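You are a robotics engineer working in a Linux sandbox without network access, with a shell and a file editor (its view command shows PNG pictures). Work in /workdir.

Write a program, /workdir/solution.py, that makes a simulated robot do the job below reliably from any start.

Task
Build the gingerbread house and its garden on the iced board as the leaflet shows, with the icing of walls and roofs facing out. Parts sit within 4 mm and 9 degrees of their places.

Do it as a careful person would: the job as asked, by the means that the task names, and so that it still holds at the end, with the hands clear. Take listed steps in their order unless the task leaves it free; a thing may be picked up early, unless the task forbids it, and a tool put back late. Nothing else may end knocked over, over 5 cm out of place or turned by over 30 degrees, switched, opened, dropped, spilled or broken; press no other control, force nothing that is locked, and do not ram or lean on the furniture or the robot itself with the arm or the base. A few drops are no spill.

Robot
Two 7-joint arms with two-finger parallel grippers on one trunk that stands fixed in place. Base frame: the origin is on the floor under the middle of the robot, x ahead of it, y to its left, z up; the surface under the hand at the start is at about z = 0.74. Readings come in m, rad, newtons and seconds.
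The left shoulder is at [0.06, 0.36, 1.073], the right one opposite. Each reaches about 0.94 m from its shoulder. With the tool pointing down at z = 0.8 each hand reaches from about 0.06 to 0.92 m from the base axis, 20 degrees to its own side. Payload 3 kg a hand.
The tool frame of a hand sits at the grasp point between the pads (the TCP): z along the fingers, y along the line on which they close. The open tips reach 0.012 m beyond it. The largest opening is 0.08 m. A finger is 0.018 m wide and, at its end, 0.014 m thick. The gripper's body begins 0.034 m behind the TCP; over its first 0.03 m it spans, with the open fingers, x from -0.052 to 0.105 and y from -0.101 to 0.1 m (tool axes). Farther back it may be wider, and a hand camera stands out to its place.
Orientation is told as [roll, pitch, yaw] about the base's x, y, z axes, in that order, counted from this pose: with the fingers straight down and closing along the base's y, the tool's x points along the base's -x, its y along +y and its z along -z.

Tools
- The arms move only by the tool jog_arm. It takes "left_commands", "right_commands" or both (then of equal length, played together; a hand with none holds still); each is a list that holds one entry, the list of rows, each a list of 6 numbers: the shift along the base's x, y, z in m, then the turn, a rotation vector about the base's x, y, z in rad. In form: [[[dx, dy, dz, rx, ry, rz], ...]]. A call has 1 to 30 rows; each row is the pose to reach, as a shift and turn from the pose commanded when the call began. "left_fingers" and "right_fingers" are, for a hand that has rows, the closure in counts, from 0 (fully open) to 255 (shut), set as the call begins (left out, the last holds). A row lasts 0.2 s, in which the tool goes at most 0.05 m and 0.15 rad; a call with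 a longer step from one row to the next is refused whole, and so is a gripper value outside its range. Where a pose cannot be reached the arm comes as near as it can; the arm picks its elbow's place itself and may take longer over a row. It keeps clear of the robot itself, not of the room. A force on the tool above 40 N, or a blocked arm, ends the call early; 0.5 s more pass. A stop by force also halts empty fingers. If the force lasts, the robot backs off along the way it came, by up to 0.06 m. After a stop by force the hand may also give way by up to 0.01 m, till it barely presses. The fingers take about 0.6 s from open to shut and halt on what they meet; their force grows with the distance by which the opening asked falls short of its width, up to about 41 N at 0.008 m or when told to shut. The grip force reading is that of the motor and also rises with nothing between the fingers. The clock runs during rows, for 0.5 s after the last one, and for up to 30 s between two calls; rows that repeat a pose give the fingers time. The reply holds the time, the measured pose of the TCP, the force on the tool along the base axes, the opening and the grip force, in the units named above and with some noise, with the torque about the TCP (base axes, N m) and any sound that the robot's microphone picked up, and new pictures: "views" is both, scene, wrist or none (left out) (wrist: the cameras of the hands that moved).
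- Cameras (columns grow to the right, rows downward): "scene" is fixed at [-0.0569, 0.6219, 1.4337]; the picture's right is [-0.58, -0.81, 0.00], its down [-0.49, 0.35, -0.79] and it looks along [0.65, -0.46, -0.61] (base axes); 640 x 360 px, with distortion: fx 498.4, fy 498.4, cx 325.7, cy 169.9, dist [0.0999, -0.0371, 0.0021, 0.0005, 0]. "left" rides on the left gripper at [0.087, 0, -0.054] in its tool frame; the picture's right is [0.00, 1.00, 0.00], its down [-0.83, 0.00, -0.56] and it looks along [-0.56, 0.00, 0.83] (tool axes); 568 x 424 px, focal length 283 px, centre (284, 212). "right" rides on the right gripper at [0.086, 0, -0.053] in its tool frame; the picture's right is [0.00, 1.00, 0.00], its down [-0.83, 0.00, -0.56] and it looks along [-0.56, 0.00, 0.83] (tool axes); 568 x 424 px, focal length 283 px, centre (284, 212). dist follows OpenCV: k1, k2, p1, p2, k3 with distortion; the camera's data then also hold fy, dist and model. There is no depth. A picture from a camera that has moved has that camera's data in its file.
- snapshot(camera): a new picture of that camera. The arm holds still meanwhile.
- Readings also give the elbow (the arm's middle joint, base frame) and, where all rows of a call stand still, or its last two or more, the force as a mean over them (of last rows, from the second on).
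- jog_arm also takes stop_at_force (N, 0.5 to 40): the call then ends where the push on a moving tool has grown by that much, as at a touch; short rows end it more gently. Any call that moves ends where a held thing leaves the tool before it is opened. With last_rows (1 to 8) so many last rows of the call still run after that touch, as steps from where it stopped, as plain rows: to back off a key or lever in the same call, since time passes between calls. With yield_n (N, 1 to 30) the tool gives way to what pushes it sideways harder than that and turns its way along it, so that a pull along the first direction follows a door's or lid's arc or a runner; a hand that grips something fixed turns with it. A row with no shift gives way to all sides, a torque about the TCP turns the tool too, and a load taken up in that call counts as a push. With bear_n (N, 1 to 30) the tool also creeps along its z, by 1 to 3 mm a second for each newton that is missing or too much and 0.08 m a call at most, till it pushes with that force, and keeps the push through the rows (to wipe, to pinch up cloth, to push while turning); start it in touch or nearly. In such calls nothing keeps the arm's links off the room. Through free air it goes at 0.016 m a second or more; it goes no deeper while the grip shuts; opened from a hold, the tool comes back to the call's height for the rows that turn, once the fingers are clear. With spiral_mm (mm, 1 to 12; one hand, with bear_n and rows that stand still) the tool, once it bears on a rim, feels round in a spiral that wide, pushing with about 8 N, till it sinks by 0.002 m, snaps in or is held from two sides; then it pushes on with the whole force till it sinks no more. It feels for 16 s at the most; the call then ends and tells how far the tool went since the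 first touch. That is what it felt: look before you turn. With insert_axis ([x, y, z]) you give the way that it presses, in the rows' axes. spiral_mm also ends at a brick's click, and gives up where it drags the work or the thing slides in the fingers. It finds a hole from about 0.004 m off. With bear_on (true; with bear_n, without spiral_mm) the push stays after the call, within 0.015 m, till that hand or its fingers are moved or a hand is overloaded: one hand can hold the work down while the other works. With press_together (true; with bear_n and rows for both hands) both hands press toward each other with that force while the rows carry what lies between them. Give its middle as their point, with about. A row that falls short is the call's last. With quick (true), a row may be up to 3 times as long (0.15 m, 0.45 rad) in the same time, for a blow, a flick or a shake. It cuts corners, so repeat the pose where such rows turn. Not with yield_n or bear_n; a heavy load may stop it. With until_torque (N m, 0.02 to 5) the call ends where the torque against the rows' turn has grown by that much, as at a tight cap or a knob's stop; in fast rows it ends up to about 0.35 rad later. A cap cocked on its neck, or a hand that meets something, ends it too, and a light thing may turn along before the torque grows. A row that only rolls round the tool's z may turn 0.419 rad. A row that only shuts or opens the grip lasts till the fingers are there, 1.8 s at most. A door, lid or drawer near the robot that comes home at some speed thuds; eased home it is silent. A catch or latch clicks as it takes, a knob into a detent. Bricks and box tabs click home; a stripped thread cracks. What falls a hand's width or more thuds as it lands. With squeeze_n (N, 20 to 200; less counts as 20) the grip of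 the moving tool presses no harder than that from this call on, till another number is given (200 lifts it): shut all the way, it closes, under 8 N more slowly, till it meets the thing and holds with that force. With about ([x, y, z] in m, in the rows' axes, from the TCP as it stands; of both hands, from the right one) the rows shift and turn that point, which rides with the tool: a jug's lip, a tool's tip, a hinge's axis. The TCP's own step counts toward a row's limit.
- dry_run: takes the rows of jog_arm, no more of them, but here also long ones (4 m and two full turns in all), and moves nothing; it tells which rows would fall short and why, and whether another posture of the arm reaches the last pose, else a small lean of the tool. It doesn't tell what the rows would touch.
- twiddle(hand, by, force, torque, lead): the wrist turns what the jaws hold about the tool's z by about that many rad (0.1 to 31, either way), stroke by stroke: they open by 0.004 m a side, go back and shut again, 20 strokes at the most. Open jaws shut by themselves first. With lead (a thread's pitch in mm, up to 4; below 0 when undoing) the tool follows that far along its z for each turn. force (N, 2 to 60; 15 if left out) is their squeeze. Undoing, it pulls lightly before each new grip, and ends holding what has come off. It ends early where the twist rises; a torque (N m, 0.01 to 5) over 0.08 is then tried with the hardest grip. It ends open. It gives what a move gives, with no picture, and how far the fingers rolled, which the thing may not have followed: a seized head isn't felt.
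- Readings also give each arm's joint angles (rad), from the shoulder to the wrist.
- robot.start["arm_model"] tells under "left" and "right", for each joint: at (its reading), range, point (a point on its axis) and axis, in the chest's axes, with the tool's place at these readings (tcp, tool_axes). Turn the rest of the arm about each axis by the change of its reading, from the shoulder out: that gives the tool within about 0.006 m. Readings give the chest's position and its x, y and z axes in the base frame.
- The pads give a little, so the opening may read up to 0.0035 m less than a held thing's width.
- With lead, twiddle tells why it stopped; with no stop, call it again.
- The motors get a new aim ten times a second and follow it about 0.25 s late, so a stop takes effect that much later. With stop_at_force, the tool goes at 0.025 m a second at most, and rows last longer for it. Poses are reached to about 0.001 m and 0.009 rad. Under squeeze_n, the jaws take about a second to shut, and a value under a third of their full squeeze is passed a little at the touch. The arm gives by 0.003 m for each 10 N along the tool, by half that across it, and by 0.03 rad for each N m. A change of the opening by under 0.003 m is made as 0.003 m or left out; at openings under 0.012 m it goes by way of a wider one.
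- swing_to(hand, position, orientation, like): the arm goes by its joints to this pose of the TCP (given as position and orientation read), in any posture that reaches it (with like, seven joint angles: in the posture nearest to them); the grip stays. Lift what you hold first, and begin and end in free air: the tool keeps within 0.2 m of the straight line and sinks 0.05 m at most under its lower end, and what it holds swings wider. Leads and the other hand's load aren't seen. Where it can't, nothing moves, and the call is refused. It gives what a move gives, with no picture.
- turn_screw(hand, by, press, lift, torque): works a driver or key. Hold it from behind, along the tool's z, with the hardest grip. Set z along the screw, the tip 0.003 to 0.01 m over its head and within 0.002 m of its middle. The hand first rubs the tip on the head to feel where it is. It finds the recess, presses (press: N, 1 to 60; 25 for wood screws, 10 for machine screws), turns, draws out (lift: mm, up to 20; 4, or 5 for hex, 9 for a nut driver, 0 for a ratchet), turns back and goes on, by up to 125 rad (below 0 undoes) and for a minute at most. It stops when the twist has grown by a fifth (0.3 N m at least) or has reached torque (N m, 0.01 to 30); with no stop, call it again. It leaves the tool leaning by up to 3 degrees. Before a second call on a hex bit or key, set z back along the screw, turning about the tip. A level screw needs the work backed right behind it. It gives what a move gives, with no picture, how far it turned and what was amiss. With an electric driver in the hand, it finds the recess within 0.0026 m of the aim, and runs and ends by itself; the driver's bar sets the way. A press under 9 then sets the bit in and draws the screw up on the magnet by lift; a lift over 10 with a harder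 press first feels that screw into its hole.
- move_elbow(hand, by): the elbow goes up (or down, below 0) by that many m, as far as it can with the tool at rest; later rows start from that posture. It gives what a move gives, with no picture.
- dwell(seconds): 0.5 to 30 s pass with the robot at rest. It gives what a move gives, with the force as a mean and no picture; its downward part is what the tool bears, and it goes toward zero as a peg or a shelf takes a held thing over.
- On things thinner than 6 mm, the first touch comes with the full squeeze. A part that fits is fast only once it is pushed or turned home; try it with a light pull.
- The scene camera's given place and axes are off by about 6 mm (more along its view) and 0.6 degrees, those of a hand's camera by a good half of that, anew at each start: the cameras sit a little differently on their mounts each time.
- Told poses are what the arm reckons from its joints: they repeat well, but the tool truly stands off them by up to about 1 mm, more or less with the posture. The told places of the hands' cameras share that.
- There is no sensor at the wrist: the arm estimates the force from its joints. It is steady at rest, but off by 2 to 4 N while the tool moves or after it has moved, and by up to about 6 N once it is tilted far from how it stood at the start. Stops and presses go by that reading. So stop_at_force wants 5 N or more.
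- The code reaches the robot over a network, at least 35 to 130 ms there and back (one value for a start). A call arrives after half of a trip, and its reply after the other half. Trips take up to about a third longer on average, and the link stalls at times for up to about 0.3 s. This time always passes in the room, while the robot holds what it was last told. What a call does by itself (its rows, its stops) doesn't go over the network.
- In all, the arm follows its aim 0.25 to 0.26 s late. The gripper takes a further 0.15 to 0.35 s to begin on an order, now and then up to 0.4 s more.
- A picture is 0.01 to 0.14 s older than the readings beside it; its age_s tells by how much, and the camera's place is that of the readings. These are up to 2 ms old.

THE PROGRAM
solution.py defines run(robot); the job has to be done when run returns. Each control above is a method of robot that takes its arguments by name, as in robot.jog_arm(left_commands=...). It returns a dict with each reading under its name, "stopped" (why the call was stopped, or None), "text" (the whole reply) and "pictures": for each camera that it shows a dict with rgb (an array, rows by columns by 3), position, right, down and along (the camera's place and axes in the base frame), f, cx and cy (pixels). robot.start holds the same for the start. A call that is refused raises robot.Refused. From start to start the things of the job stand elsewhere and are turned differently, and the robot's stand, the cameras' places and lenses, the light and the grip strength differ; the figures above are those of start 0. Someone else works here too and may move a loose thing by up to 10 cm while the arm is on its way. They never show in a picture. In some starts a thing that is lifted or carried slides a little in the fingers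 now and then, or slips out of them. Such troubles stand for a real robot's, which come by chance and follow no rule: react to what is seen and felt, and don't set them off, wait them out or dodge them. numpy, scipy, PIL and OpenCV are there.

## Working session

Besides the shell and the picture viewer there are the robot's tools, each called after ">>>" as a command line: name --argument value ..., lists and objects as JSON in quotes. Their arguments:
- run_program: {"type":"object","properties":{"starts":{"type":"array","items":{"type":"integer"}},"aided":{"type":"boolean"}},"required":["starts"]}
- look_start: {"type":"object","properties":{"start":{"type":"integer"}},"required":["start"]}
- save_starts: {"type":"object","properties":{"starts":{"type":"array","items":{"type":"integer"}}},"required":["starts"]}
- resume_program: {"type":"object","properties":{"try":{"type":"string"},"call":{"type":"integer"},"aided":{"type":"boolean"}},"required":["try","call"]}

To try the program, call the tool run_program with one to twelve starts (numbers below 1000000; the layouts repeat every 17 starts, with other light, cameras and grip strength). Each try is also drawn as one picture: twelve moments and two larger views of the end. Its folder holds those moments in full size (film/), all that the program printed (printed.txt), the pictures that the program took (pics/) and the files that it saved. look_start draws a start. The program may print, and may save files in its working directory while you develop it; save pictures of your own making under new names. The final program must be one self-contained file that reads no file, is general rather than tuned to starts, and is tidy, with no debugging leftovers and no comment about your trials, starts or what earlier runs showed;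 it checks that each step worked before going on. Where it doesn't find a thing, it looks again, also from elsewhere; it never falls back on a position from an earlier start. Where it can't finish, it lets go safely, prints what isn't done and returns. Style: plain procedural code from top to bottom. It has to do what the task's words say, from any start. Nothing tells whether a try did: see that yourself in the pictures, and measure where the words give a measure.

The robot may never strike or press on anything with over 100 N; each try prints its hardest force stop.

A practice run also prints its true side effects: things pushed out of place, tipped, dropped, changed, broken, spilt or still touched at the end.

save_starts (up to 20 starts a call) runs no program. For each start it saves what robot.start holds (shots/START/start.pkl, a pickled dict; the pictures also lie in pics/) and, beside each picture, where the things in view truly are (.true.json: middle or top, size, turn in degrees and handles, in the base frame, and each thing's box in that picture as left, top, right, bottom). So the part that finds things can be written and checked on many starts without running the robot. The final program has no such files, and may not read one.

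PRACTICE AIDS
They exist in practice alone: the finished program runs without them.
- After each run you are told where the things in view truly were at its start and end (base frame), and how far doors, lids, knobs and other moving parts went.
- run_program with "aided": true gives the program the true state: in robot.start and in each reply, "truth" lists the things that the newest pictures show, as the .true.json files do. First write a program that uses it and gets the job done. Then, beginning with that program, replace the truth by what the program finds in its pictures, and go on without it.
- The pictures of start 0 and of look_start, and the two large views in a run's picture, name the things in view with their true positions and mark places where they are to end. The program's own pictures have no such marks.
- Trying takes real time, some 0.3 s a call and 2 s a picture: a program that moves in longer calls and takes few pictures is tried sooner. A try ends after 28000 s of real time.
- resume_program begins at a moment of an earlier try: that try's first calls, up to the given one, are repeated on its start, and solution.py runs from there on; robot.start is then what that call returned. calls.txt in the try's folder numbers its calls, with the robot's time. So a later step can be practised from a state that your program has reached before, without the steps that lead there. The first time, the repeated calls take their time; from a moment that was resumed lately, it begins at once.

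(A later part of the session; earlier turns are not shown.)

View /workdir/pics/sheet0.png

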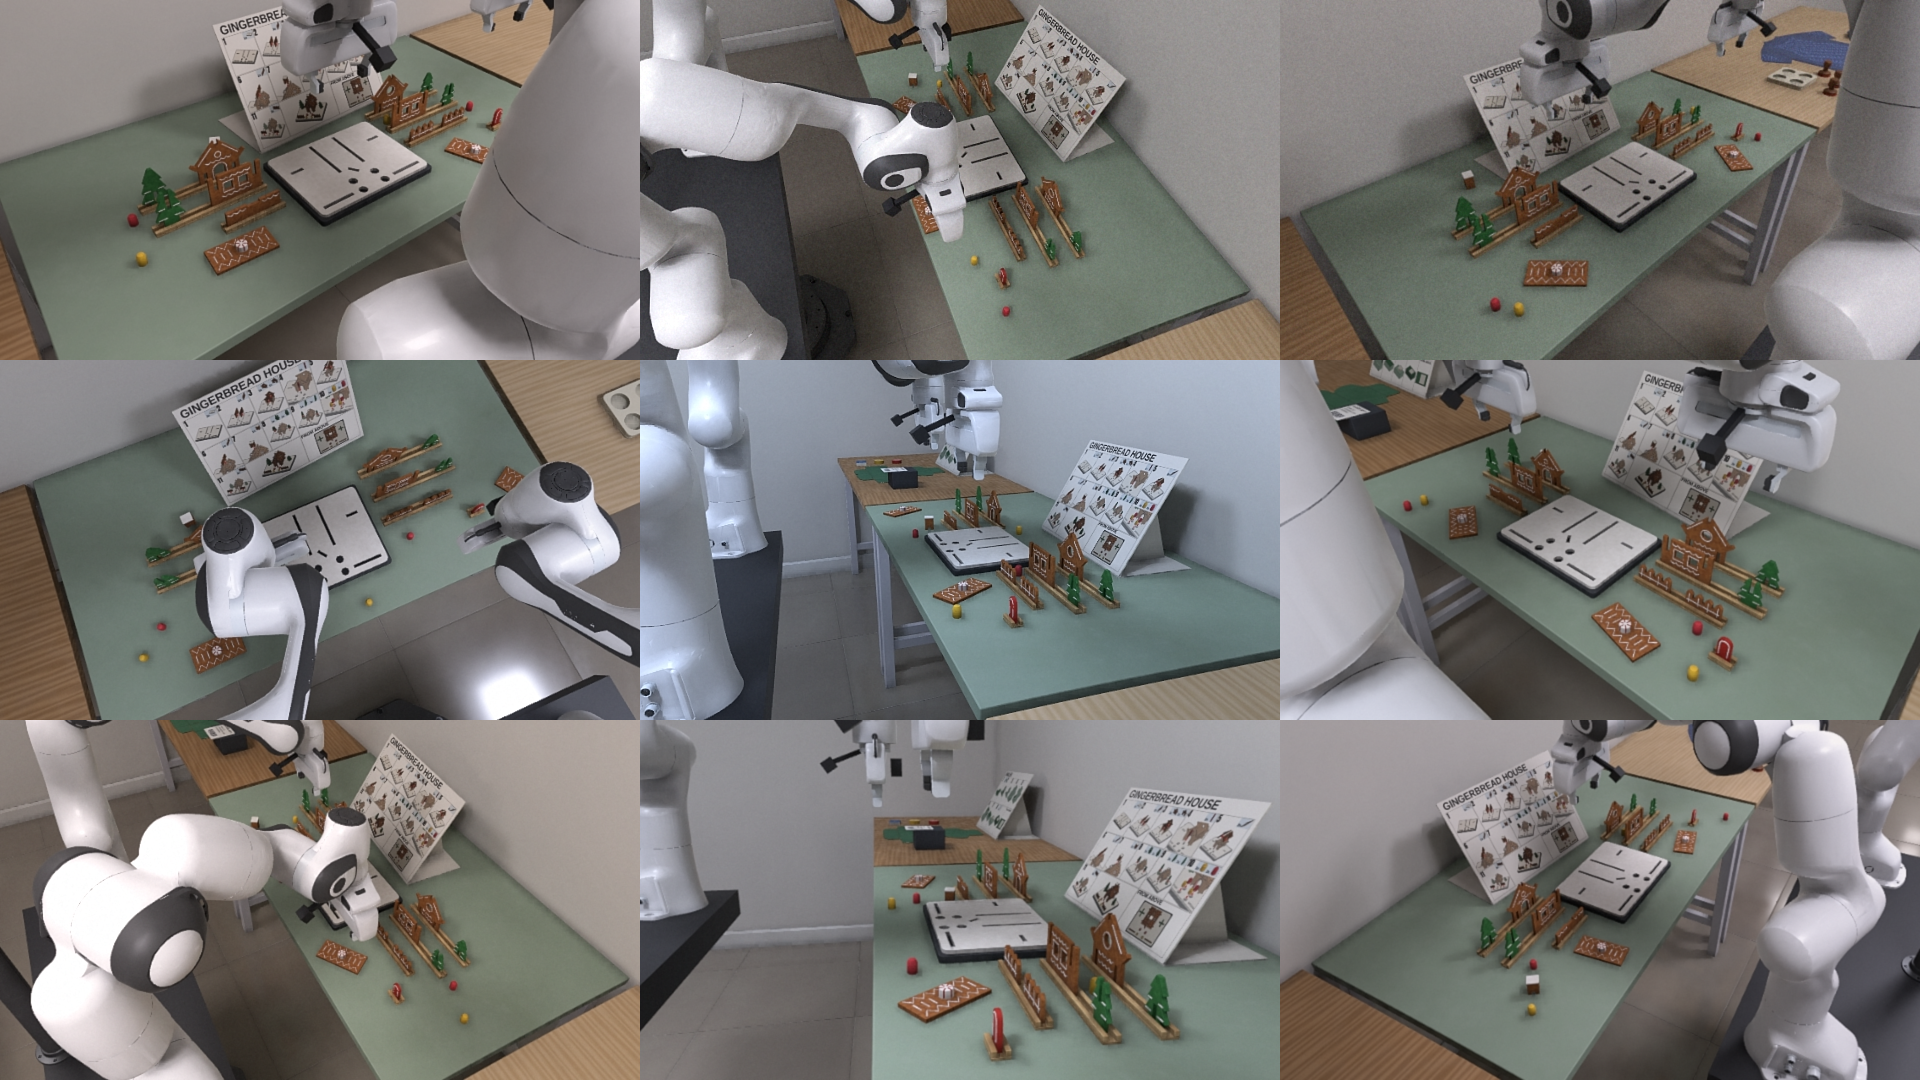

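```bash
cd /workdir; cat > lib0.py <<'E'
import numpy as np, cv2, pickle
from scipy.spatial.transform import Rotation as Rot
S={}
R0=np.diag([-1.,1,-1])
def rpy(r,p,y): return Rot.from_euler('xyz',[r,p,y]).as_matrix()
def pose(h):
    r=S['r']; return np.array(r[h+'_position'],float), rpy(*r[h+'_orientation'])
def jog(**k):
    r=S['robot'].jog_arm(**k); S['r']=r
    if r['stopped']: print('STOP',r['stopped'])
    return r
def move(h,p,R=None,step=0.04,fingers=None,**k):
    for _ in range(5):
        p0,Rc=pose(h)
        d=np.array(p)-p0
        w=Rot.from_matrix((Rc if R is None else R)@Rc.T).as_rotvec()
        n=int(max(1,np.ceil(np.linalg.norm(d)/step),np.ceil(np.linalg.norm(w)/0.14)))
        rows=[list(map(float,np.r_[d,w]*(i+1)/n)) for i in range(n)][:30]
        kk={h+'_commands':[rows]}
        if fingers is not None: kk[h+'_fingers']=fingers
        r=jog(**kk,**k)
        if n<=30: return r
def snap(h,name):
    r=S['robot'].snapshot(camera=h)
    pic=r['pictures'][h]
    pickle.dump(dict(pic=pic,r={k:v for k,v in S['r'].items() if k!='pictures'},truth=r.get('truth')),open(name+'.pkl','wb'))
    return pic
E
cat lib0.py > solution.py; cat >> solution.py <<'E'
def run(robot):
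    S['robot']=robot; S['r']=robot.start
    print(robot.start.keys())
    print([a for a in dir(robot) if not a.startswith('_')])
    move('right',[0.45,-0.4,1.05])
    r=move('left',[0.62,0.05,1.02],rpy(0,-0.55,0)); print(r['text']); snap('left','l0')
    r=move('left',[0.72,0.05,0.98],rpy(0,-0.55,0)); snap('left','l1')
    i=2
    for z,x in [(0.97,0.83),(0.90,0.795),(0.84,0.755)]:
        for y in [0.15,0.05,-0.05]:
            r=move('left',[x-0.02,y,z+0.03],rpy(0,-0.5,0),stop_at_force=10) ; print(r['left_position'],r['left_orientation']); snap('left','l%d'%i); i+=1
E
```

```text
(no output)
```

```bash
cd /workdir; cat > geo.py <<'E'
import numpy as np, cv2, pickle
def ray(pic,uv):
    uv=np.atleast_2d(np.array(uv,float))
    if 'dist' in pic:
        K=np.array([[pic['f'],0,pic['cx']],[0,pic['fy'],pic['cy']],[0,0,1]])
        n=cv2.undistortPoints(uv[:,None],K,np.array(pic['dist'],float))[:,0]
    else: n=(uv-[pic['cx'],pic['cy']])/pic['f']
    return n[:,:1]*np.array(pic['right'])+n[:,1:]*np.array(pic['down'])+np.array(pic['along'])
def onz(pic,uv,z):
    d=ray(pic,uv); p=np.array(pic['position']); return p+d*((z-p[2])/d[:,2:])
def onplane(pic,uv,p0,n):
    d=ray(pic,uv); p=np.array(pic['position']); n=np.array(n); return p+d*(((np.array(p0)-p)@n)/(d@n))[:,None]
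def proj(pic,P):
    P=np.array(P,float)-pic['position']
    x=P@np.array(pic['right']);y=P@np.array(pic['down']);z=P@np.array(pic['along'])
    x=x/z;y=y/z
    if 'dist' in pic:
        k1,k2,p1,p2,k3=pic['dist'];r=x*x+y*y;s=1+k1*r+k2*r*r+k3*r**3
        x,y=x*s+2*p1*x*y+p2*(r+2*x*x),y*s+p1*(r+2*y*y)+2*p2*x*y
    return np.stack([x*pic['f']+pic['cx'],y*pic.get('fy',pic['f'])+pic['cy']],-1)
def rect(pic,o,a,b,na,nb,res):
    "image col along a, row along b"
    j,i=np.meshgrid(np.arange(na),np.arange(nb))
    P=np.array(o)+j[...,None]*res*np.array(a)+i[...,None]*res*np.array(b)
    uv=proj(pic,P).astype(np.float32)
    return cv2.remap(pic['rgb'],uv[...,0],uv[...,1],cv2.INTER_CUBIC)
def tri(obs):
    A=np.zeros((3,3));b=np.zeros(3)
    for pic,uv in obs:
        d=ray(pic,uv)[0];d/=np.linalg.norm(d);M=np.eye(3)-np.outer(d,d);A+=M;b+=M@np.array(pic['position'])
    return np.linalg.solve(A,b)
def start(s): return pickle.load(open(f'/workdir/shots/{s}/start.pkl','rb'))
E
python3 -c "
from geo import *
s=start(0)['pictures']
print(onz(s['left'],[[289,268]],0.74), onz(s['right'],[[305,255]],0.74))
print(onz(s['scene'],[[265,152]],0.74))
s=start(7)['pictures']['scene']
b=onz(s,[[1066-640,940-720],[1195-640,970-720]],0.74);print(b)
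for u in [(1128-640,785-720),(1272-640,803-720)]:
    print(onplane(s,[u],b[0] if u[0]<500 else b[1],[0,1,0]))
"
```

```text
[[0.79175491 0.17876166 0.74      ]] [[ 0.76723729 -0.24009636  0.74      ]]
[[0.82171179 0.17089061 0.74      ]]
[[ 0.86029617  0.04363158  0.74      ]
 [ 1.01651204 -0.12167928  0.74      ]]
[[0.96063828 0.04363158 1.03093423]]
[[ 1.10737081 -0.12167928  1.00876879]]
```

```bash
cd /workdir; cat lib0.py > solution.py; cat >> solution.py <<'E'
def run(robot):
    S['robot']=robot; S['r']=robot.start
    print(robot.start.keys())
    print([a for a in dir(robot) if not a.startswith('_')])
    move('right',[0.45,-0.4,1.05])
    r=move('left',[0.62,0.05,1.02],rpy(0,-0.55,0)); print(r['text']); snap('left','l0')
    r=move('left',[0.70,0.05,0.98],rpy(0,-0.55,0)); snap('left','l1')
    r=move('left',[0.70,0.15,0.98],rpy(0,-0.55,0)); snap('left','l2')
    r=move('left',[0.70,-0.05,0.98],rpy(0,-0.55,0)); snap('left','l3')
    print(robot.snapshot(camera='scene')['text'])
E
```

```text
(no output)
```

>>> run_program --starts '[0]' --aided true

```text
start 0: the program ran to its end; ended at 8 s after 10 calls; force stops 0; side effects: none; picture: runs/003_start0/film.png
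truly, at the start (base frame, m): gingerbread side wall middle [0.68, 0.295, 0.781], turned -90.0 degrees; gingerbread side wall middle [0.68, -0.195, 0.781], turned -90.0 degrees; gingerbread door gable middle [0.755, 0.295, 0.796], turned -90.0 degrees; gingerbread window gable middle [0.755, -0.195, 0.796], turned -90.0 degrees; gingerbread roof middle [0.545, 0.358, 0.75], turned -3.0 degrees; gingerbread roof middle [0.493, -0.23, 0.75], turned -70.0 degrees; gingerbread ridge middle [0.61, 0.295, 0.763], turned -90.0 degrees; gingerbread chimney middle [0.848, 0.258, 0.76], turned -26.0 degrees; gingerbread door middle [0.54, -0.36, 0.769], turned -90.0 degrees; tall fir foot middle [0.68, 0.435, 0.788], turned -90.0 degrees; tall fir tip middle [0.755, 0.435, 0.79], turned -90.0 degrees; short fir foot middle [0.68, -0.335, 0.776], turned -90.0 degrees; short fir tip middle [0.755, -0.335, 0.777], turned -90.0 degrees; gingerbread fence middle [0.61, -0.17, 0.764], turned -90.0 degrees; gingerbread fence middle [0.61, -0.28, 0.764], turned -90.0 degrees; gumdrop middle [0.731, 0.493, 0.752], turned 5.0 degrees
truly, at the end (base frame, m): gingerbread side wall middle [0.68, 0.295, 0.781], turned -90.0 degrees; gingerbread side wall middle [0.68, -0.195, 0.781], turned -90.0 degrees; gingerbread door gable middle [0.755, 0.295, 0.796], turned -90.0 degrees; gingerbread window gable middle [0.755, -0.195, 0.796], turned -90.0 degrees; gingerbread roof middle [0.545, 0.358, 0.75], turned -3.0 degrees; gingerbread roof middle [0.493, -0.23, 0.75], turned -70.0 degrees; gingerbread ridge middle [0.61, 0.295, 0.763], turned -90.0 degrees; gingerbread chimney middle [0.848, 0.258, 0.76], turned -26.0 degrees; gingerbread door middle [0.54, -0.36, 0.769], turned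 -90.0 degrees; tall fir foot middle [0.68, 0.435, 0.788], turned -90.0 degrees; tall fir tip middle [0.755, 0.435, 0.79], turned -90.0 degrees; short fir foot middle [0.68, -0.335, 0.776], turned -90.0 degrees; short fir tip middle [0.755, -0.335, 0.777], turned -90.0 degrees; gingerbread fence middle [0.61, -0.17, 0.764], turned -90.0 degrees; gingerbread fence middle [0.61, -0.28, 0.764], turned -90.0 degrees; gumdrop middle [0.731, 0.493, 0.752], turned 5.0 degrees
dict_keys(['stopped', 'text', 't', 'left_position', 'left_orientation', 'left_ft_force', 'left_moment', 'left_opening', 'left_grasp_force', 'left_joint angles', 'left_elbow', 'right_position', 'right_orientation', 'right_ft_force', 'right_moment', 'right_opening', 'right_grasp_force', 'right_joint angles', 'right_elbow', 'chest position', 'chest axes', 'truth', 'pictures', 'arm_model'])
['Refused', 'start']
t: 3.0
left_position: [0.6195, 0.0503, 1.0207]
left_orientation: [0.004, -0.548, -0.003]
left_ft_force: [-1.4, 2.3, -2.0]
left_moment: [-0.4, -0.12, -0.13]
left_opening: 0.08
left_grasp_force: 0.1
left_joint angles: [0.367, 0.176, 0.15, 2.124, -0.703, 0.449, 1.087]
left_elbow: [0.1819, 0.2999, 1.3699]
right_position: [0.4497, -0.3991, 1.0505]
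right_orientation: [0.0, 0.0, 0.0]
right_ft_force: [-0.3, 0.9, 0.2]
right_moment: [-0.06, -0.02, 0.12]
right_opening: 0.08
right_grasp_force: 0.1
right_joint angles: [-0.016, -0.456, -0.082, 2.59, -0.044, 1.007, -0.065]
right_elbow: [-0.0058, -0.366, 1.3931]
left joints allow a turn about the tool's z of: [4.887, -1.047]
chest position: [0.0001, 0.0001, 1.073]
chest axes: [[1.0, 0.0, 0.0002], [0.0, 1.0, -0.0002], [-0.0002, 0.0002, 1.0]]
taken
```

```bash
cd /workdir; ls -R runs/003_start0 | head -60; ls; cat runs/003_start0/calls.txt; python3 -c "
import cv2,numpy as np,glob
f=sorted(glob.glob('runs/003_start0/pics/*left.png'));print(f)
ims=[cv2.imread(x)[::-1,::-1] for x in f[-4:]]
cv2.imwrite('pics/a.png',cv2.resize(np.vstack([np.hstack(ims[:2]),np.hstack(ims[2:])]),None,fx=1.6,fy=1.6,interpolation=cv2.INTER_CUBIC))"
```

```text
runs/003_start0:
calls.txt
film
film.png
l0.pkl
l1.pkl
l2.pkl
l3.pkl
pics
printed.txt
solution.py

runs/003_start0/film:
00_0s.png
01_0s.png
02_6s.png
03_6s.png
04_6s.png
05_6s.png
06_8s.png
07_8s.png
08_8s.png
09_8s.png
10_8s.png
11_8s.png

runs/003_start0/pics:
000_left.json
000_left.png
000_right.json
000_right.png
000_scene.json
000_scene.png
003_left.json
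003_left.png
005_left.json
005_left.png
008_left.json
008_left.png
010_left.json
010_left.png
011_scene.json
011_scene.png
geo.py
lib0.py
pics
runs
shots
solution.py
start0
tt.py
1 1.4 s jog_arm
2 3.0 s jog_arm
3 3.1 s snapshot
4 4.3 s jog_arm
5 4.4 s snapshot
6 5.8 s jog_arm
7 5.9 s snapshot
8 7.7 s jog_arm
9 7.8 s snapshot
10 7.9 s snapshot
['runs/003_start0/pics/000_left.png', 'runs/003_start0/pics/003_left.png', 'runs/003_start0/pics/005_left.png', 'runs/003_start0/pics/008_left.png', 'runs/003_start0/pics/010_left.png']
```

View /workdir/pics/a.png

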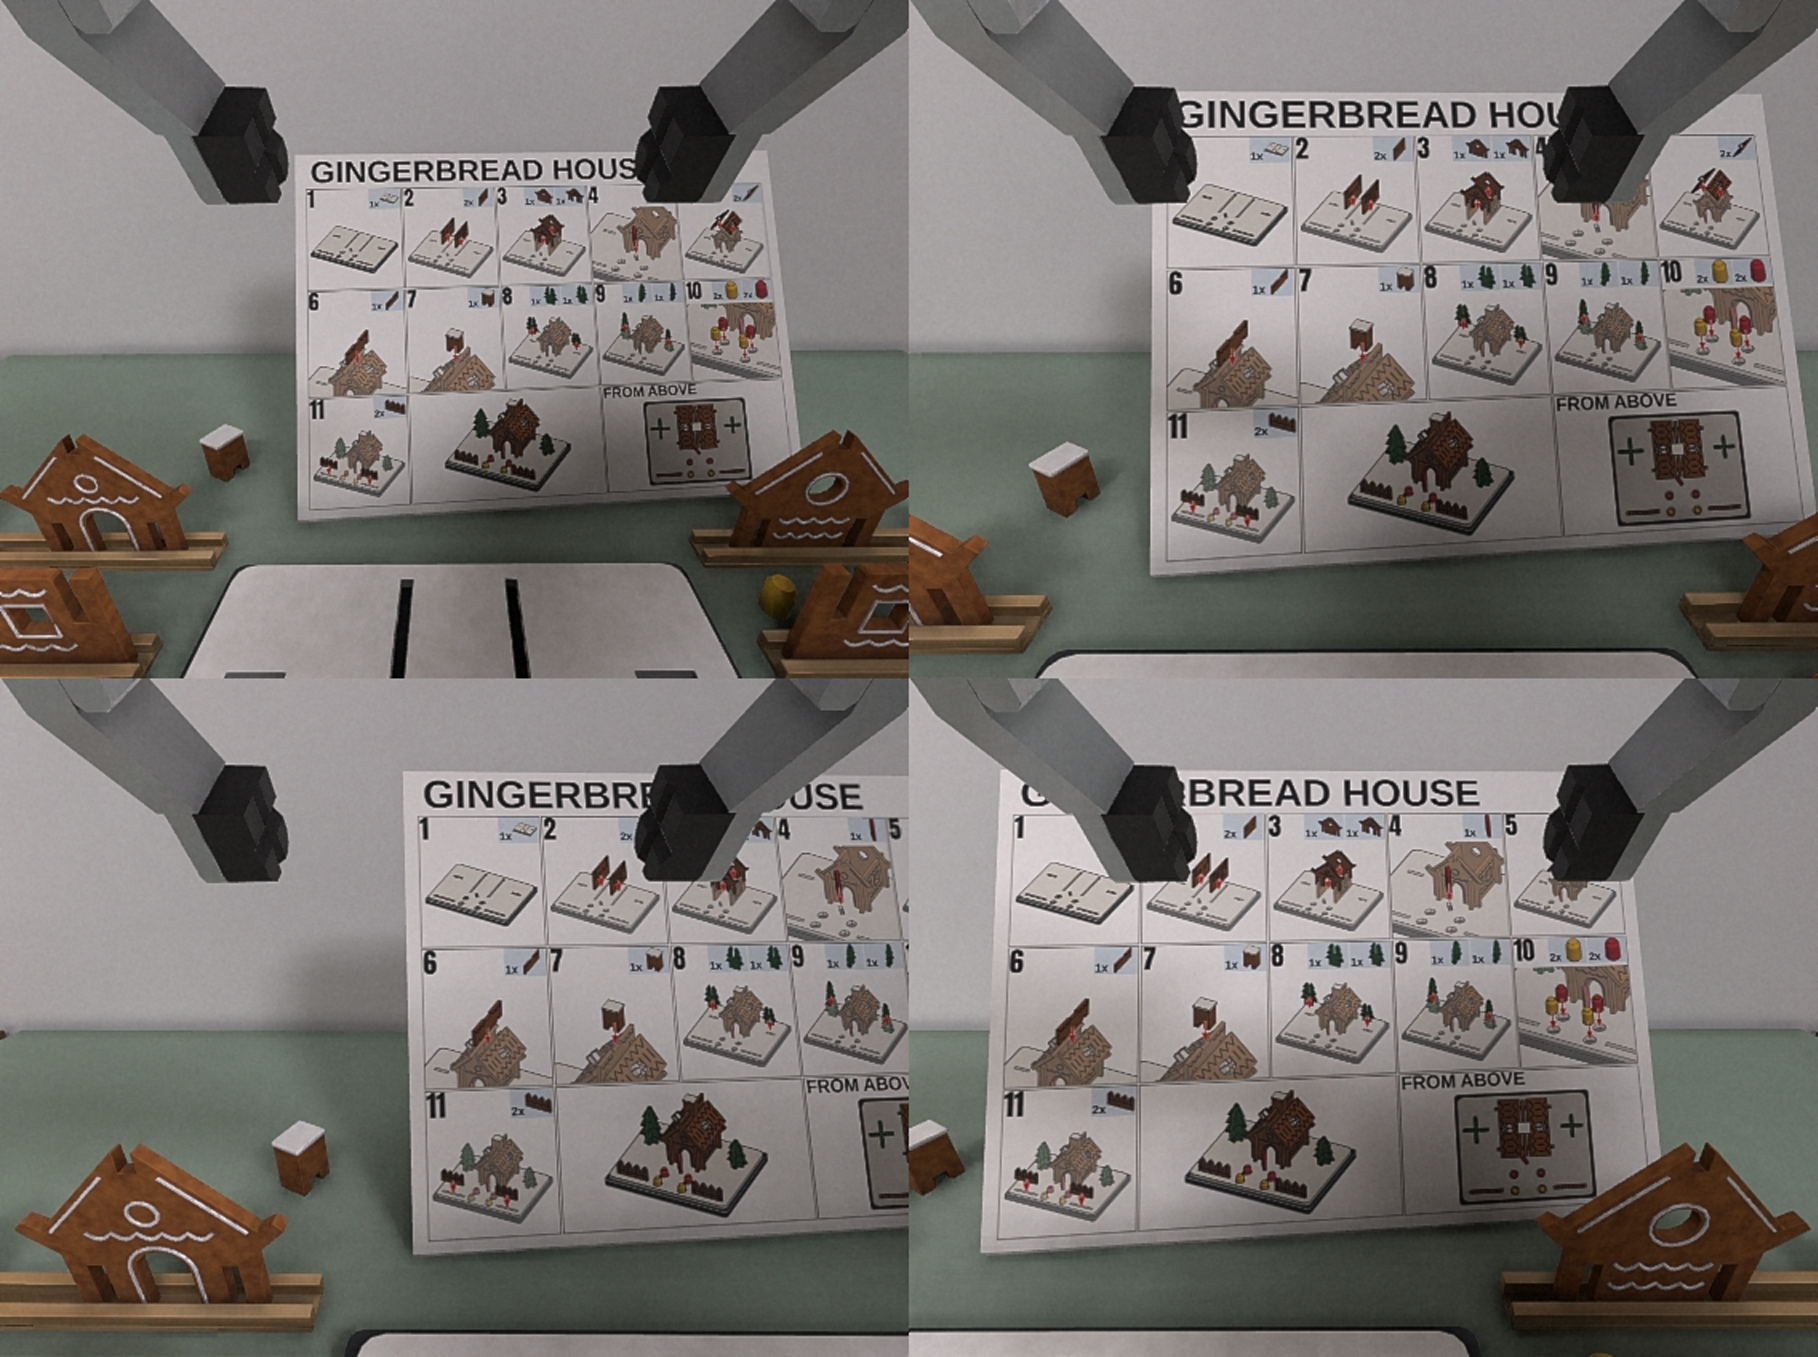

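View /workdir/runs/003_start0/film.png

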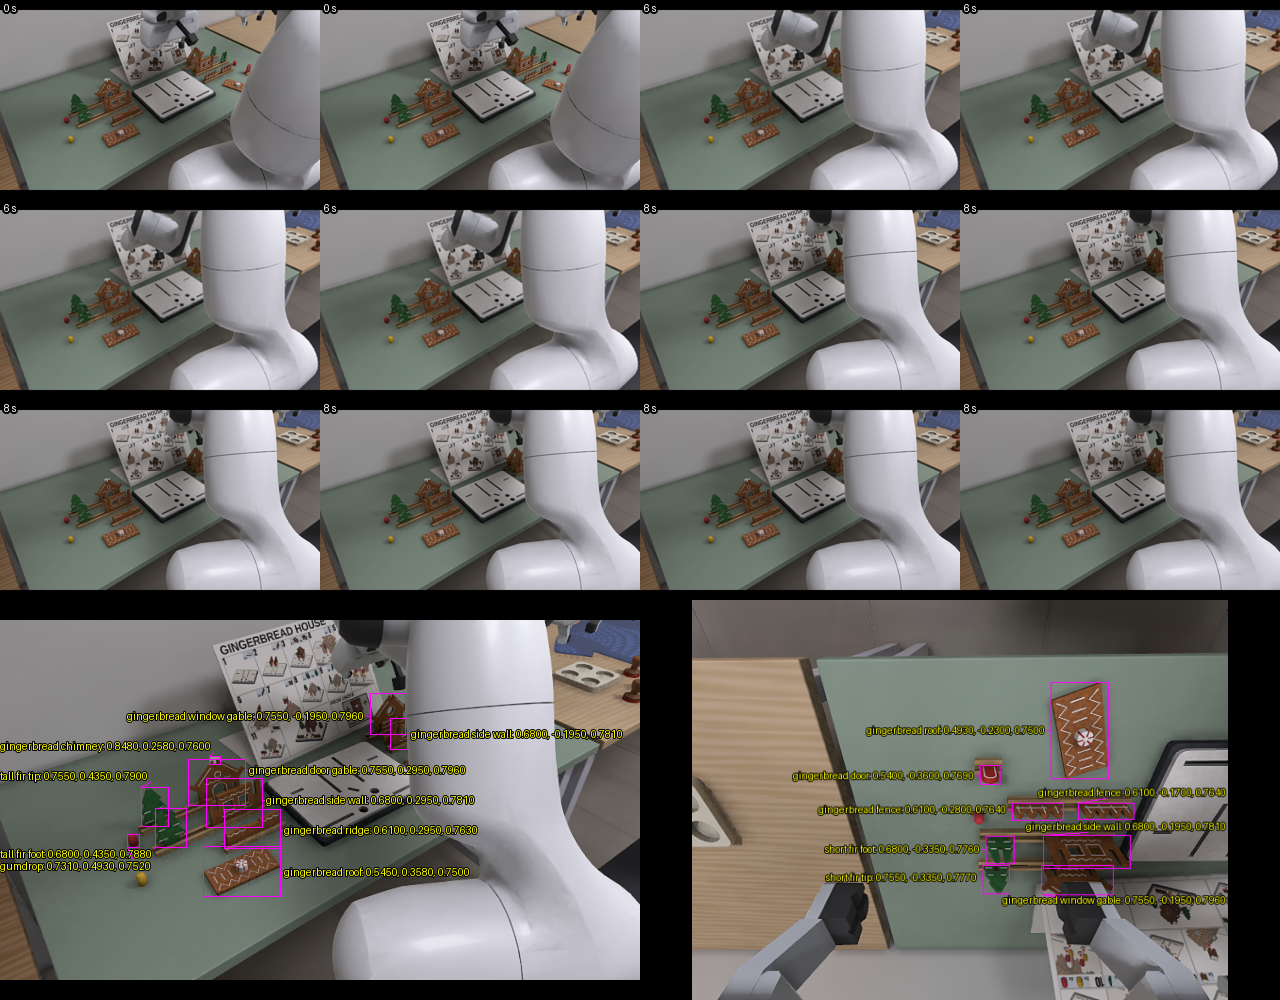

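```bash
cd /workdir; python3 -c "
from geo import *
L=[pickle.load(open(f'runs/003_start0/l{i}.pkl','rb'))['pic'] for i in range(4)]
def uv(x,y,k): return (567-(x-909*(k%2))/1.6, 423-(y-678*(k//2))/1.6)
print(tri([(L[0],uv(298,520,0)),(L[1],uv(1151,574,1)),(L[2],uv(414,1254,2)),(L[3],uv(981,1252,3))]))
print(tri([(L[0],uv(296,155,0)),(L[2],uv(403,772,2)),(L[3],uv(1002,771,3))]))
print(tri([(L[0],uv(767,151,0)),(L[1],uv(1761,95,1))]))
print(pickle.load(open(f'runs/003_start0/l0.pkl','rb'))['truth'])
" | cut -c1-600
```

```text
[0.78200344 0.17154338 0.74330637]
[0.93186095 0.18256694 1.00294037]
[ 0.96906575 -0.24183471  1.00375972]
[{'name': 'gingerbread side wall', 'centre': [0.68, 0.295, 0.781], 'size': [0.116, 0.007, 0.074], 'yaw': -90.0, 'tilt': 0, 'foot_top_z': [0.744, 0.818]}, {'name': 'gingerbread side wall', 'centre': [0.68, -0.195, 0.781], 'size': [0.116, 0.007, 0.074], 'yaw': -90.0, 'tilt': 0, 'foot_top_z': [0.744, 0.818]}, {'name': 'gingerbread door gable', 'centre': [0.755, 0.295, 0.796], 'size': [0.127, 0.007, 0.103], 'yaw': -90.0, 'tilt': 0, 'foot_top_z': [0.744, 0.847]}, {'name': 'gingerbread window gable', 'centre': [0.755, -0.195, 0.796], 'size': [0.127, 0.007, 0.103], 'yaw': -90.0, 'tilt': 0, 'foot_top_
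```

```bash
cd /workdir; cat >> lib0.py <<'E'
CAM=np.array([0.087,0,-0.054]); ALONG=np.array([-0.561,0,0.828])
def aim(h,target,dist,R):
    "TCP position so that the camera looks at the target"
    return np.array(target)-R@R0@(CAM+dist*ALONG)
def look(h,target,dist,R,name,**k):
    r=move(h,aim(h,target,dist,R),R,**k); return snap(h,name)
E
cat lib0.py > solution.py; cat >> solution.py <<'E'
def run(robot):
    S['robot']=robot; S['r']=robot.start
    move('right',[0.45,-0.45,1.05])
    o=np.array([0.782,0.1715,0.7433]); up=np.array([0.150,0.011,0.2596])/0.3; rt=np.array([0.0872,-0.996,0])
    R=rpy(0,-0.46,0.087)
    move('left',[0.70,0.05,1.0],R)
    i=0
    for v in [0.225,0.14,0.07]:
        for u in [0.09,0.21,0.33] if v>0.1 else [0.11,0.2,0.27]:
            look('left',o+u*rt+v*up,0.135 if v>0.1 else 0.15,R,'l%d'%i); i+=1
    move('left',[0.65,0.05,1.0],R)
    R=rpy(0,0.595,0)
    look('left',[0.62,0.05,0.76],0.25,R,'b0')
    look('left',[0.57,0.05,0.76],0.15,R,'b1')
    look('left',[0.67,0.05,0.76],0.17,R,'b2')
    look('left',[0.57,0.05,0.76],0.15,rpy(0,0,0),'b3')
    move('left',[0.6,0.05,1.0],R)
    look('left',[0.545,0.358,0.75],0.3,R,'r0')
    look('left',[0.545,0.358,0.75],0.14,R,'r1')
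    look('left',[0.545,0.358,0.75],0.14,rpy(0,-0.3,0),'r2')
E
```

```text
(no output)
```

>>> run_program --starts '[0]'

```text
start 0: the program ran to its end; ended at 36 s after 36 calls; force stops 0; side effects: none; picture: runs/004_start0/film.png
truly, at the start (base frame, m): gingerbread side wall middle [0.68, 0.295, 0.781], turned -90.0 degrees; gingerbread side wall middle [0.68, -0.195, 0.781], turned -90.0 degrees; gingerbread door gable middle [0.755, 0.295, 0.796], turned -90.0 degrees; gingerbread window gable middle [0.755, -0.195, 0.796], turned -90.0 degrees; gingerbread roof middle [0.545, 0.358, 0.75], turned -3.0 degrees; gingerbread roof middle [0.493, -0.23, 0.75], turned -70.0 degrees; gingerbread ridge middle [0.61, 0.295, 0.763], turned -90.0 degrees; gingerbread chimney middle [0.848, 0.258, 0.76], turned -26.0 degrees; gingerbread door middle [0.54, -0.36, 0.769], turned -90.0 degrees; tall fir foot middle [0.68, 0.435, 0.788], turned -90.0 degrees; tall fir tip middle [0.755, 0.435, 0.79], turned -90.0 degrees; short fir foot middle [0.68, -0.335, 0.776], turned -90.0 degrees; short fir tip middle [0.755, -0.335, 0.777], turned -90.0 degrees; gingerbread fence middle [0.61, -0.17, 0.764], turned -90.0 degrees; gingerbread fence middle [0.61, -0.28, 0.764], turned -90.0 degrees; gumdrop middle [0.731, 0.493, 0.752], turned 5.0 degrees
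truly, at the end (base frame, m): gingerbread side wall middle [0.68, 0.295, 0.781], turned -90.0 degrees; gingerbread side wall middle [0.68, -0.195, 0.781], turned -90.0 degrees; gingerbread door gable middle [0.755, 0.295, 0.796], turned -90.0 degrees; gingerbread window gable middle [0.755, -0.195, 0.796], turned -90.0 degrees; gingerbread roof middle [0.545, 0.358, 0.75], turned -3.0 degrees; gingerbread roof middle [0.493, -0.23, 0.75], turned -70.0 degrees; gingerbread ridge middle [0.61, 0.295, 0.763], turned -90.0 degrees; gingerbread chimney middle [0.848, 0.258, 0.76], turned -26.0 degrees; gingerbread door middle [0.54, -0.36, 0.769], turned -90.0 degrees; tall fir foot middle [0.68, 0.435, 0.788], turned -90.0 degrees; tall fir tip middle [0.755, 0.435, 0.79], turned -90.0 degrees; short fir foot middle [0.68, -0.335, 0.776], turned -90.0 degrees; short fir tip middle [0.755, -0.335, 0.777], turned -90.0 degrees; gingerbread fence middle [0.61, -0.17, 0.764], turned -90.0 degrees; gingerbread fence middle [0.61, -0.28, 0.764], turned -90.0 degrees; gumdrop middle [0.731, 0.493, 0.752], turned 5.0 degrees
```

```bash
cd /workdir; python3 -c "
from geo import *
L=[pickle.load(open(f'runs/004_start0/l{i}.pkl','rb'))['pic'] for i in range(9)]
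o=np.array([0.782,0.1715,0.7433]); up=np.array([0.150,0.011,0.2596])/0.3; rt=np.array([0.0872,-0.996,0])
res=0.00022;na,nb=int(0.43/res),int(0.275/res)
out=np.zeros((nb,na,3),np.uint8);best=np.full((nb,na),1e9)
j,i=np.meshgrid(np.arange(na),np.arange(nb))
P=o+0.275*up+j[...,None]*res*rt-i[...,None]*res*up
for p in L:
    uv=proj(p,P); im=rect(p,o+0.275*up,rt,-up,na,nb,res)
    d=np.hypot((uv[...,0]-284)/1.6,(uv[...,1]-180)*1.2)
    m=d<best; out[m]=im[m]; best[m]=d[m]
out=np.clip((out/190.)**0.75*255,0,255).astype(np.uint8)
cv2.imwrite('pics/leaf.png',out[...,::-1])
B=[pickle.load(open(f'runs/004_start0/{n}.pkl','rb'))['pic']['rgb'][::-1,::-1,::-1] for n in ['b0','b1','b2','b3','r1','r2']]
cv2.imwrite('pics/a.png',np.vstack([np.hstack(B[:3]),np.hstack(B[3:])]))
"
```

```text
(no output)
```

View /workdir/pics/leaf.png

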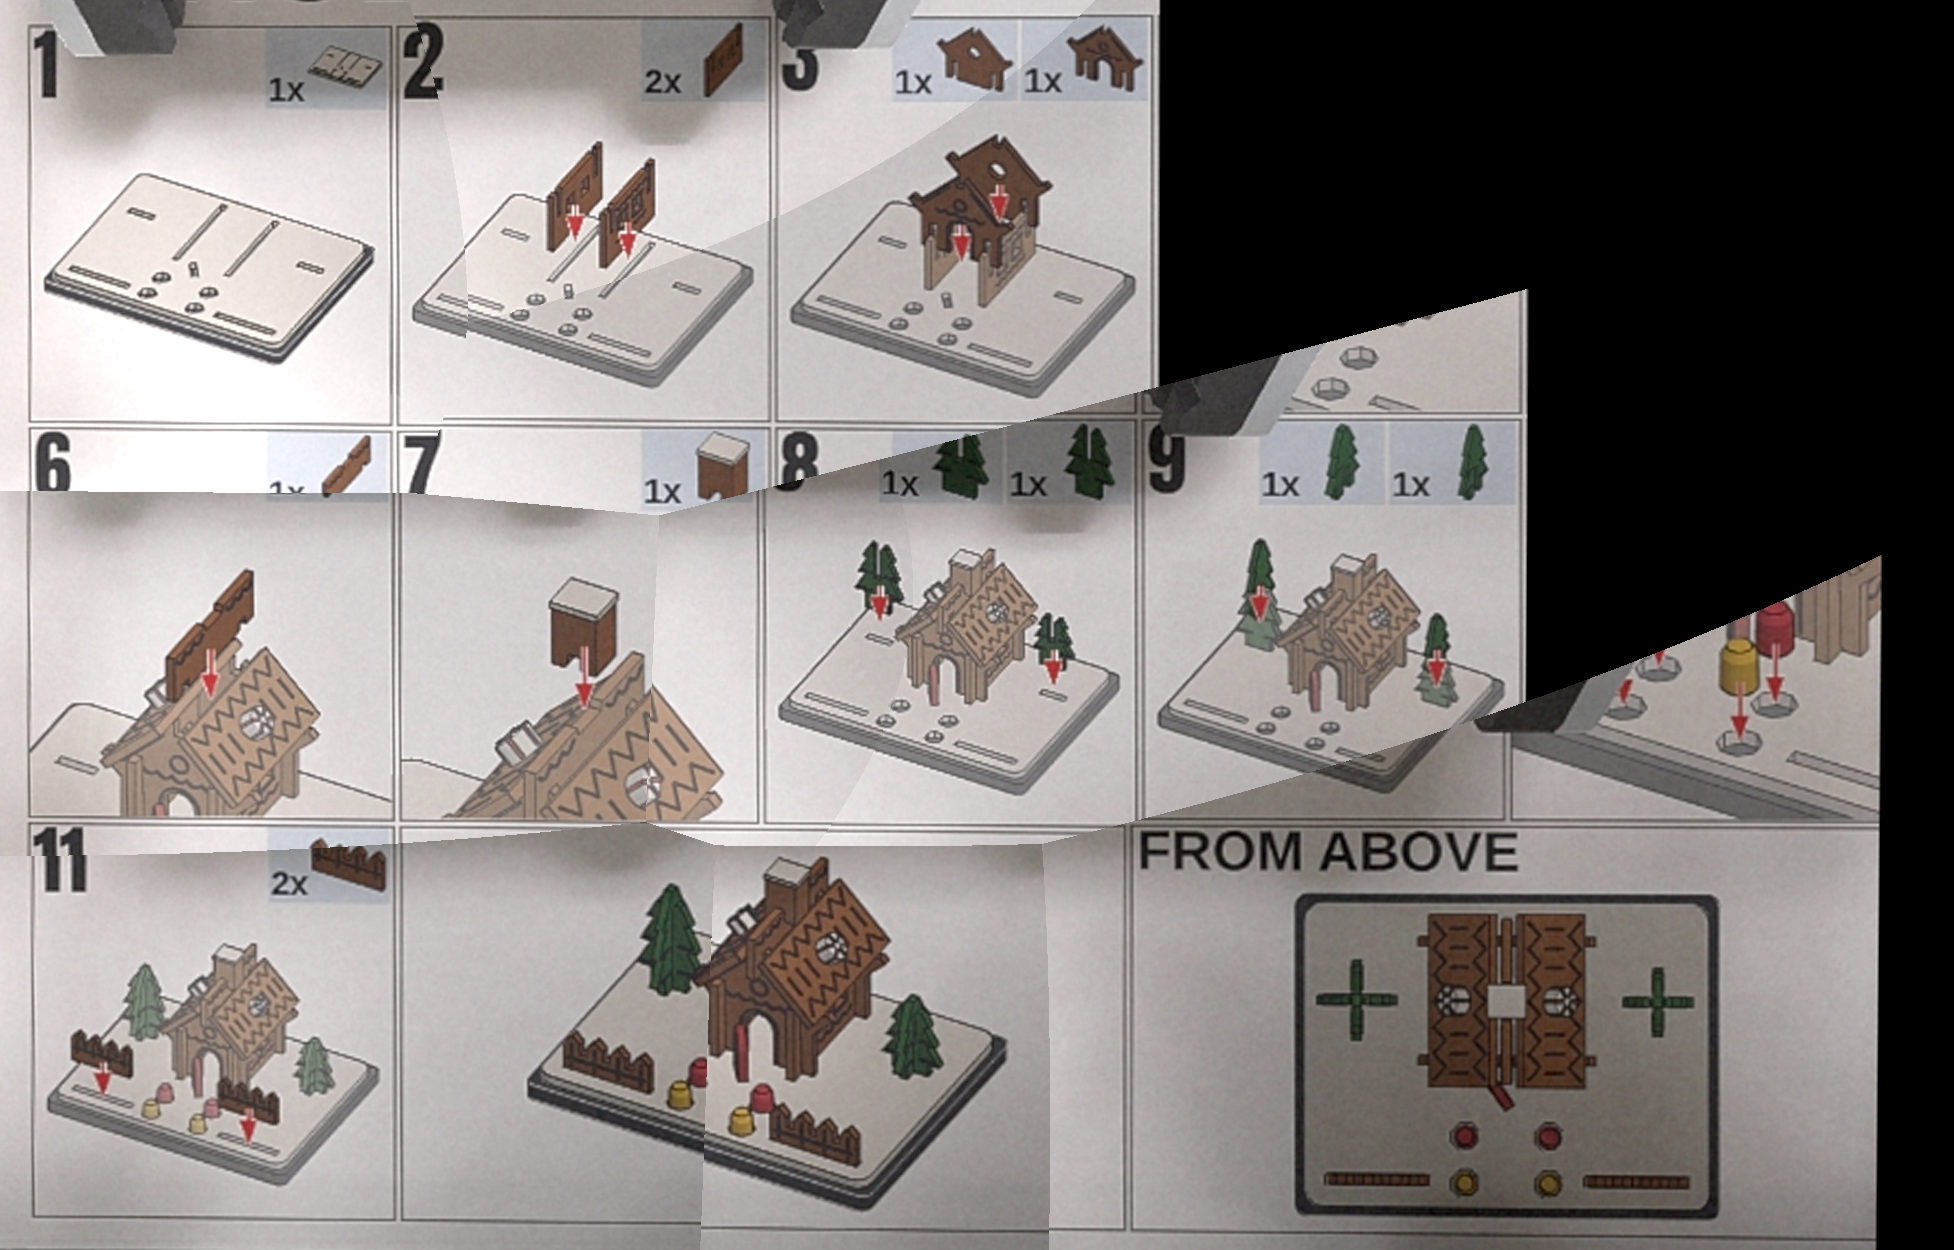

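View /workdir/pics/a.png

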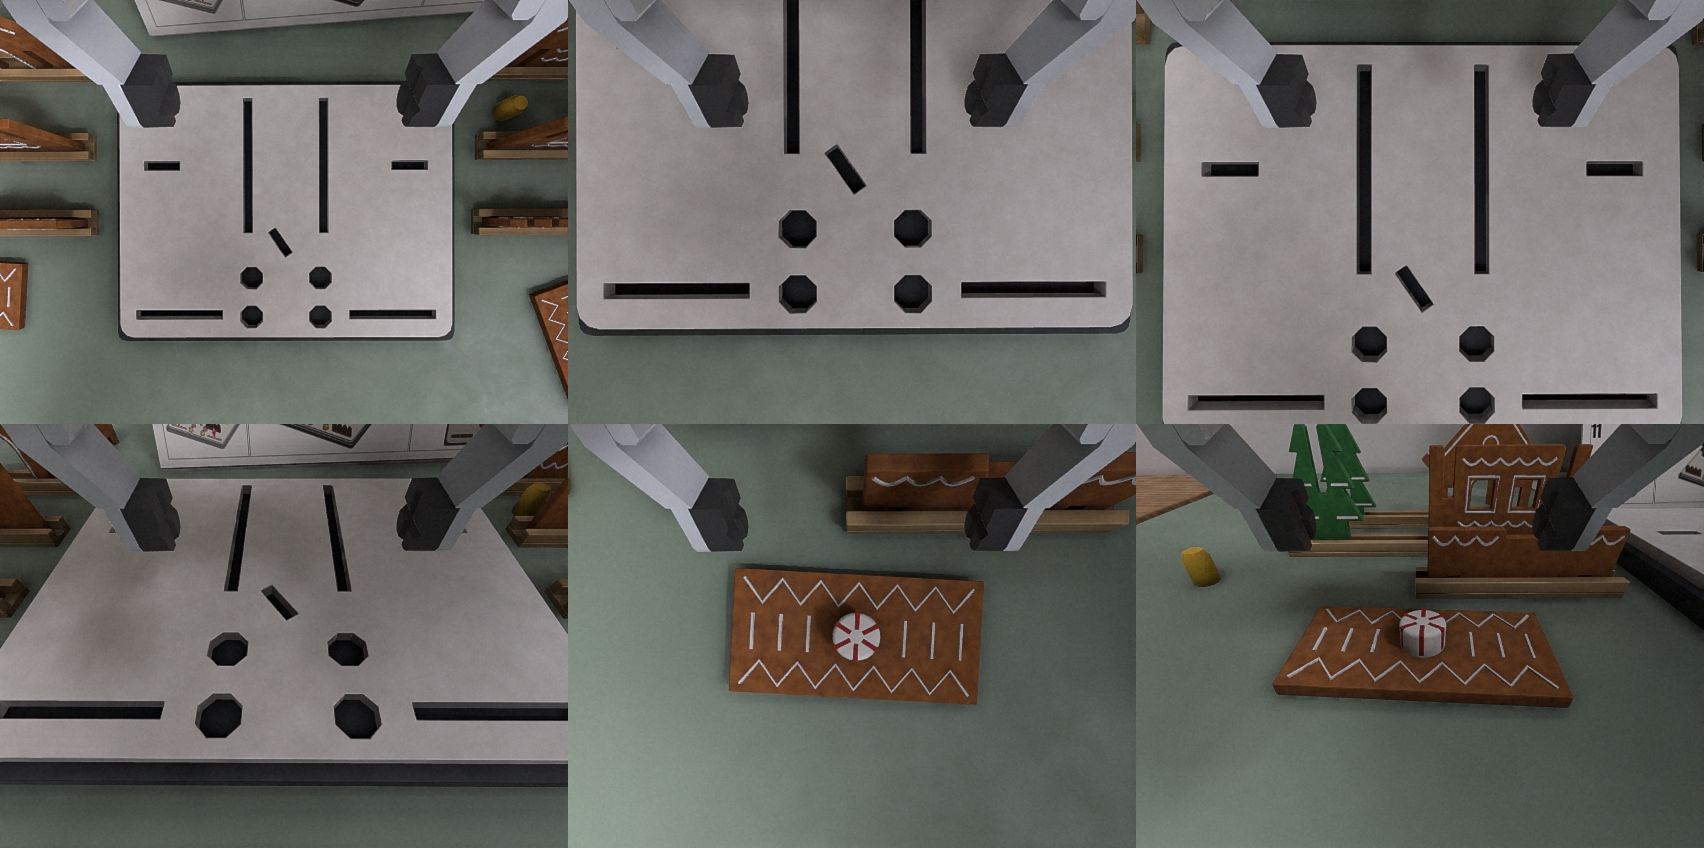

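```bash
cd /workdir; cat > m1.py <<'E'
from geo import *
B=[pickle.load(open(f'runs/004_start0/{n}.pkl','rb'))['pic'] for n in ['b0','b1','b2','b3']]
def uv(x,y,k): return (567-(x-568*(k%3)), 423-(y-424*(k//3)))
print(tri([(B[0],uv(243.5,232.5,0)),(B[1],uv(784.5,153,1)),(B[2],uv(1357,273.5,2)),(B[3],uv(224.5,590.5,3))]))
print(tri([(B[0],uv(328,232.5,0)),(B[1],uv(926,153,1)),(B[2],uv(1489,273.5,2)),(B[3],uv(351,590.5,3))]))
print(tri([(B[0],uv(222.5,310,0)),(B[1],uv(749.5,283,1)),(B[2],uv(1324,395,2)),(B[3],uv(164,702,3))]))
for b in B: print(b['position'],b['along'])
E
python3 m1.py
```

```text
[0.59977418 0.08403139 0.76132713]
[0.5998578  0.00992866 0.76163704]
[0.53169525 0.10243385 0.76151564]
[0.6193 0.0487 1.0091] [-0.0041  0.0012 -1.    ]
[0.5698 0.0499 0.9099] [-8.0e-04 -3.6e-03 -1.0e+00]
[0.6339 0.0499 0.9213] [ 0.0082 -0.0051 -0.9999]
[0.4853 0.0491 0.8825] [ 0.5654  0.0053 -0.8249]
```

```bash
cd /workdir; cat > m1.py <<'E'
from geo import *
B=[pickle.load(open(f'runs/004_start0/{n}.pkl','rb'))['pic'] for n in ['b0','b1','b2','b3']]
res=0.00005
def prof(p,a,b,w=0.002):
    a=np.array(a+[0.762]);b=np.array(b+[0.762]);L=np.linalg.norm(b-a);d=(b-a)/L;n=np.array([-d[1],d[0],0])
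    im=rect(p,a-n*w/2,d,n,int(L/res),int(w/res),res).astype(float).mean((0,2))
    hi=np.median(np.r_[im[:30],im[-30:]]); lo=im.min()
    idx=np.where(im<hi*0.62)[0]
    return np.round((a+d*idx[0]*res)[:2]*1000,2),np.round((a+d*idx[-1]*res)[:2]*1000,2),round((idx[-1]-idx[0])*res*1000,2)
for k in (0,1,2):
    p=B[k];print(k)
    for nm,a,b in [('wallL w',[0.62,0.07],[0.62,0.09]),('wallR w',[0.62,0.005],[0.62,0.025]),('wallL len',[0.59,0.08],[0.724,0.08]),('wallR len',[0.59,0.014],[0.724,0.014]),
      ('fenceL w',[0.52,0.13],[0.54,0.13]),('fenceL len',[0.528,0.097],[0.528,0.185]),('fenceR w',[0.52,-0.04],[0.54,-0.04]),('fenceR len',[0.528,-0.003],[0.528,-0.09]),
      ('firL w',[0.648,0.155],[0.668,0.155]),('firL len',[0.658,0.13],[0.658,0.18]),('firR w',[0.648,-0.06],[0.668,-0.06]),('firR len',[0.658,-0.035],[0.658,-0.085]),
      ('g1',[0.56,0.06],[0.56,0.095]),('g1',[0.545,0.077],[0.576,0.077]),('g2',[0.56,0.0],[0.56,0.035]),('g3',[0.527,0.06],[0.527,0.093])]:
        try: print(nm,*prof(p,a,b))
        except Exception as e: print(nm,'-')
im=rect(B[2],[0.74,0.21,0.762],[0,-1,0],[-1,0,0],1600,1200,0.0002)
cv2.imwrite('pics/a.png',im[...,::-1])
E
python3 m1.py
```

```text
0
wallL w [620.    76.05] [620.   83.9] 7.85
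wallR w [620.    10.15] [620.   17.8] 7.65
wallL len [599.5  80. ] [717.1  80. ] 117.6
wallR len [599.65  14.  ] [717.15  14.  ] 117.5
fenceL w [523.8 130. ] [531.8 130. ] 8.0
fenceL len [528.  102.1] [528.   177.85] 75.75
fenceR w [524.25 -40.  ] [532.2 -40. ] 7.95
fenceR len [528.   -8.6] [528.   -84.35] 75.75
firL w [654. 155.] [662.1 155. ] 8.1
firL len [658.  139.5] [658.   170.75] 31.25
firR w [654.75 -60.  ] [662.9 -60. ] 8.15
firR len [658.  -45.4] [658. -77.] 31.6
g1 [560.    67.15] [560.    86.65] 19.5
g1 [550.4  77. ] [569.65  77.  ] 19.25
g2 [560.     6.95] [560.   26.4] 19.45
g3 [527.   67.1] [527.   86.5] 19.4
1
wallL w [620.   76.6] [620.    84.55] 7.95
wallR w [620.   10.4] [620.   18.5] 8.1
wallL len [600.1  80. ] [723.95  80.  ] 123.85
wallR len [600.25  14.  ] [723.95  14.  ] 123.7
fenceL w [524.1 130. ] [532.25 130.  ] 8.15
fenceL len [528.   102.55] [528.  178.5] 75.95
fenceR w [524.5 -40. ] [532.85 -40.  ] 8.35
fenceR len [528.   -8.1] [528. -84.] 75.9
firL w -
firL len -
firR w -
firR len -
g1 [560.   67.7] [560.    87.35] 19.65
g1 [550.65  77.  ] [570.3  77. ] 19.65
g2 [560.    7.5] [560.    27.05] 19.55
g3 [527.   67.6] [527.   87.2] 19.6
2
wallL w [620.    76.15] [620.   84.3] 8.15
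wallR w [620.     9.95] [620.  18.] 8.05
wallL len [599.95  80.  ] [718.25  80.  ] 118.3
wallR len [600.05  14.  ] [718.4  14. ] 118.35
fenceL w [524.4 130. ] [532.4 130. ] 8.0
fenceL len [528.   102.15] [528.   177.85] 75.7
fenceR w [524.45 -40.  ] [532.7 -40. ] 8.25
fenceR len [528.   -8.6] [528.  -84.8] 76.2
firL w [654.75 155.  ] [662.75 155.  ] 8.0
firL len [658.   139.55] [658.   171.35] 31.8
firR w [655.45 -60.  ] [663.65 -60.  ] 8.2
firR len [658.   -45.35] [658.  -77.3] 31.95
g1 [560.    67.35] [560.   86.8] 19.45
g1 [550.85  77.  ] [570.5  77. ] 19.65
g2 [560.     7.15] [560.    26.65] 19.5
g3 [527.    67.25] [527.   86.7] 19.45
```

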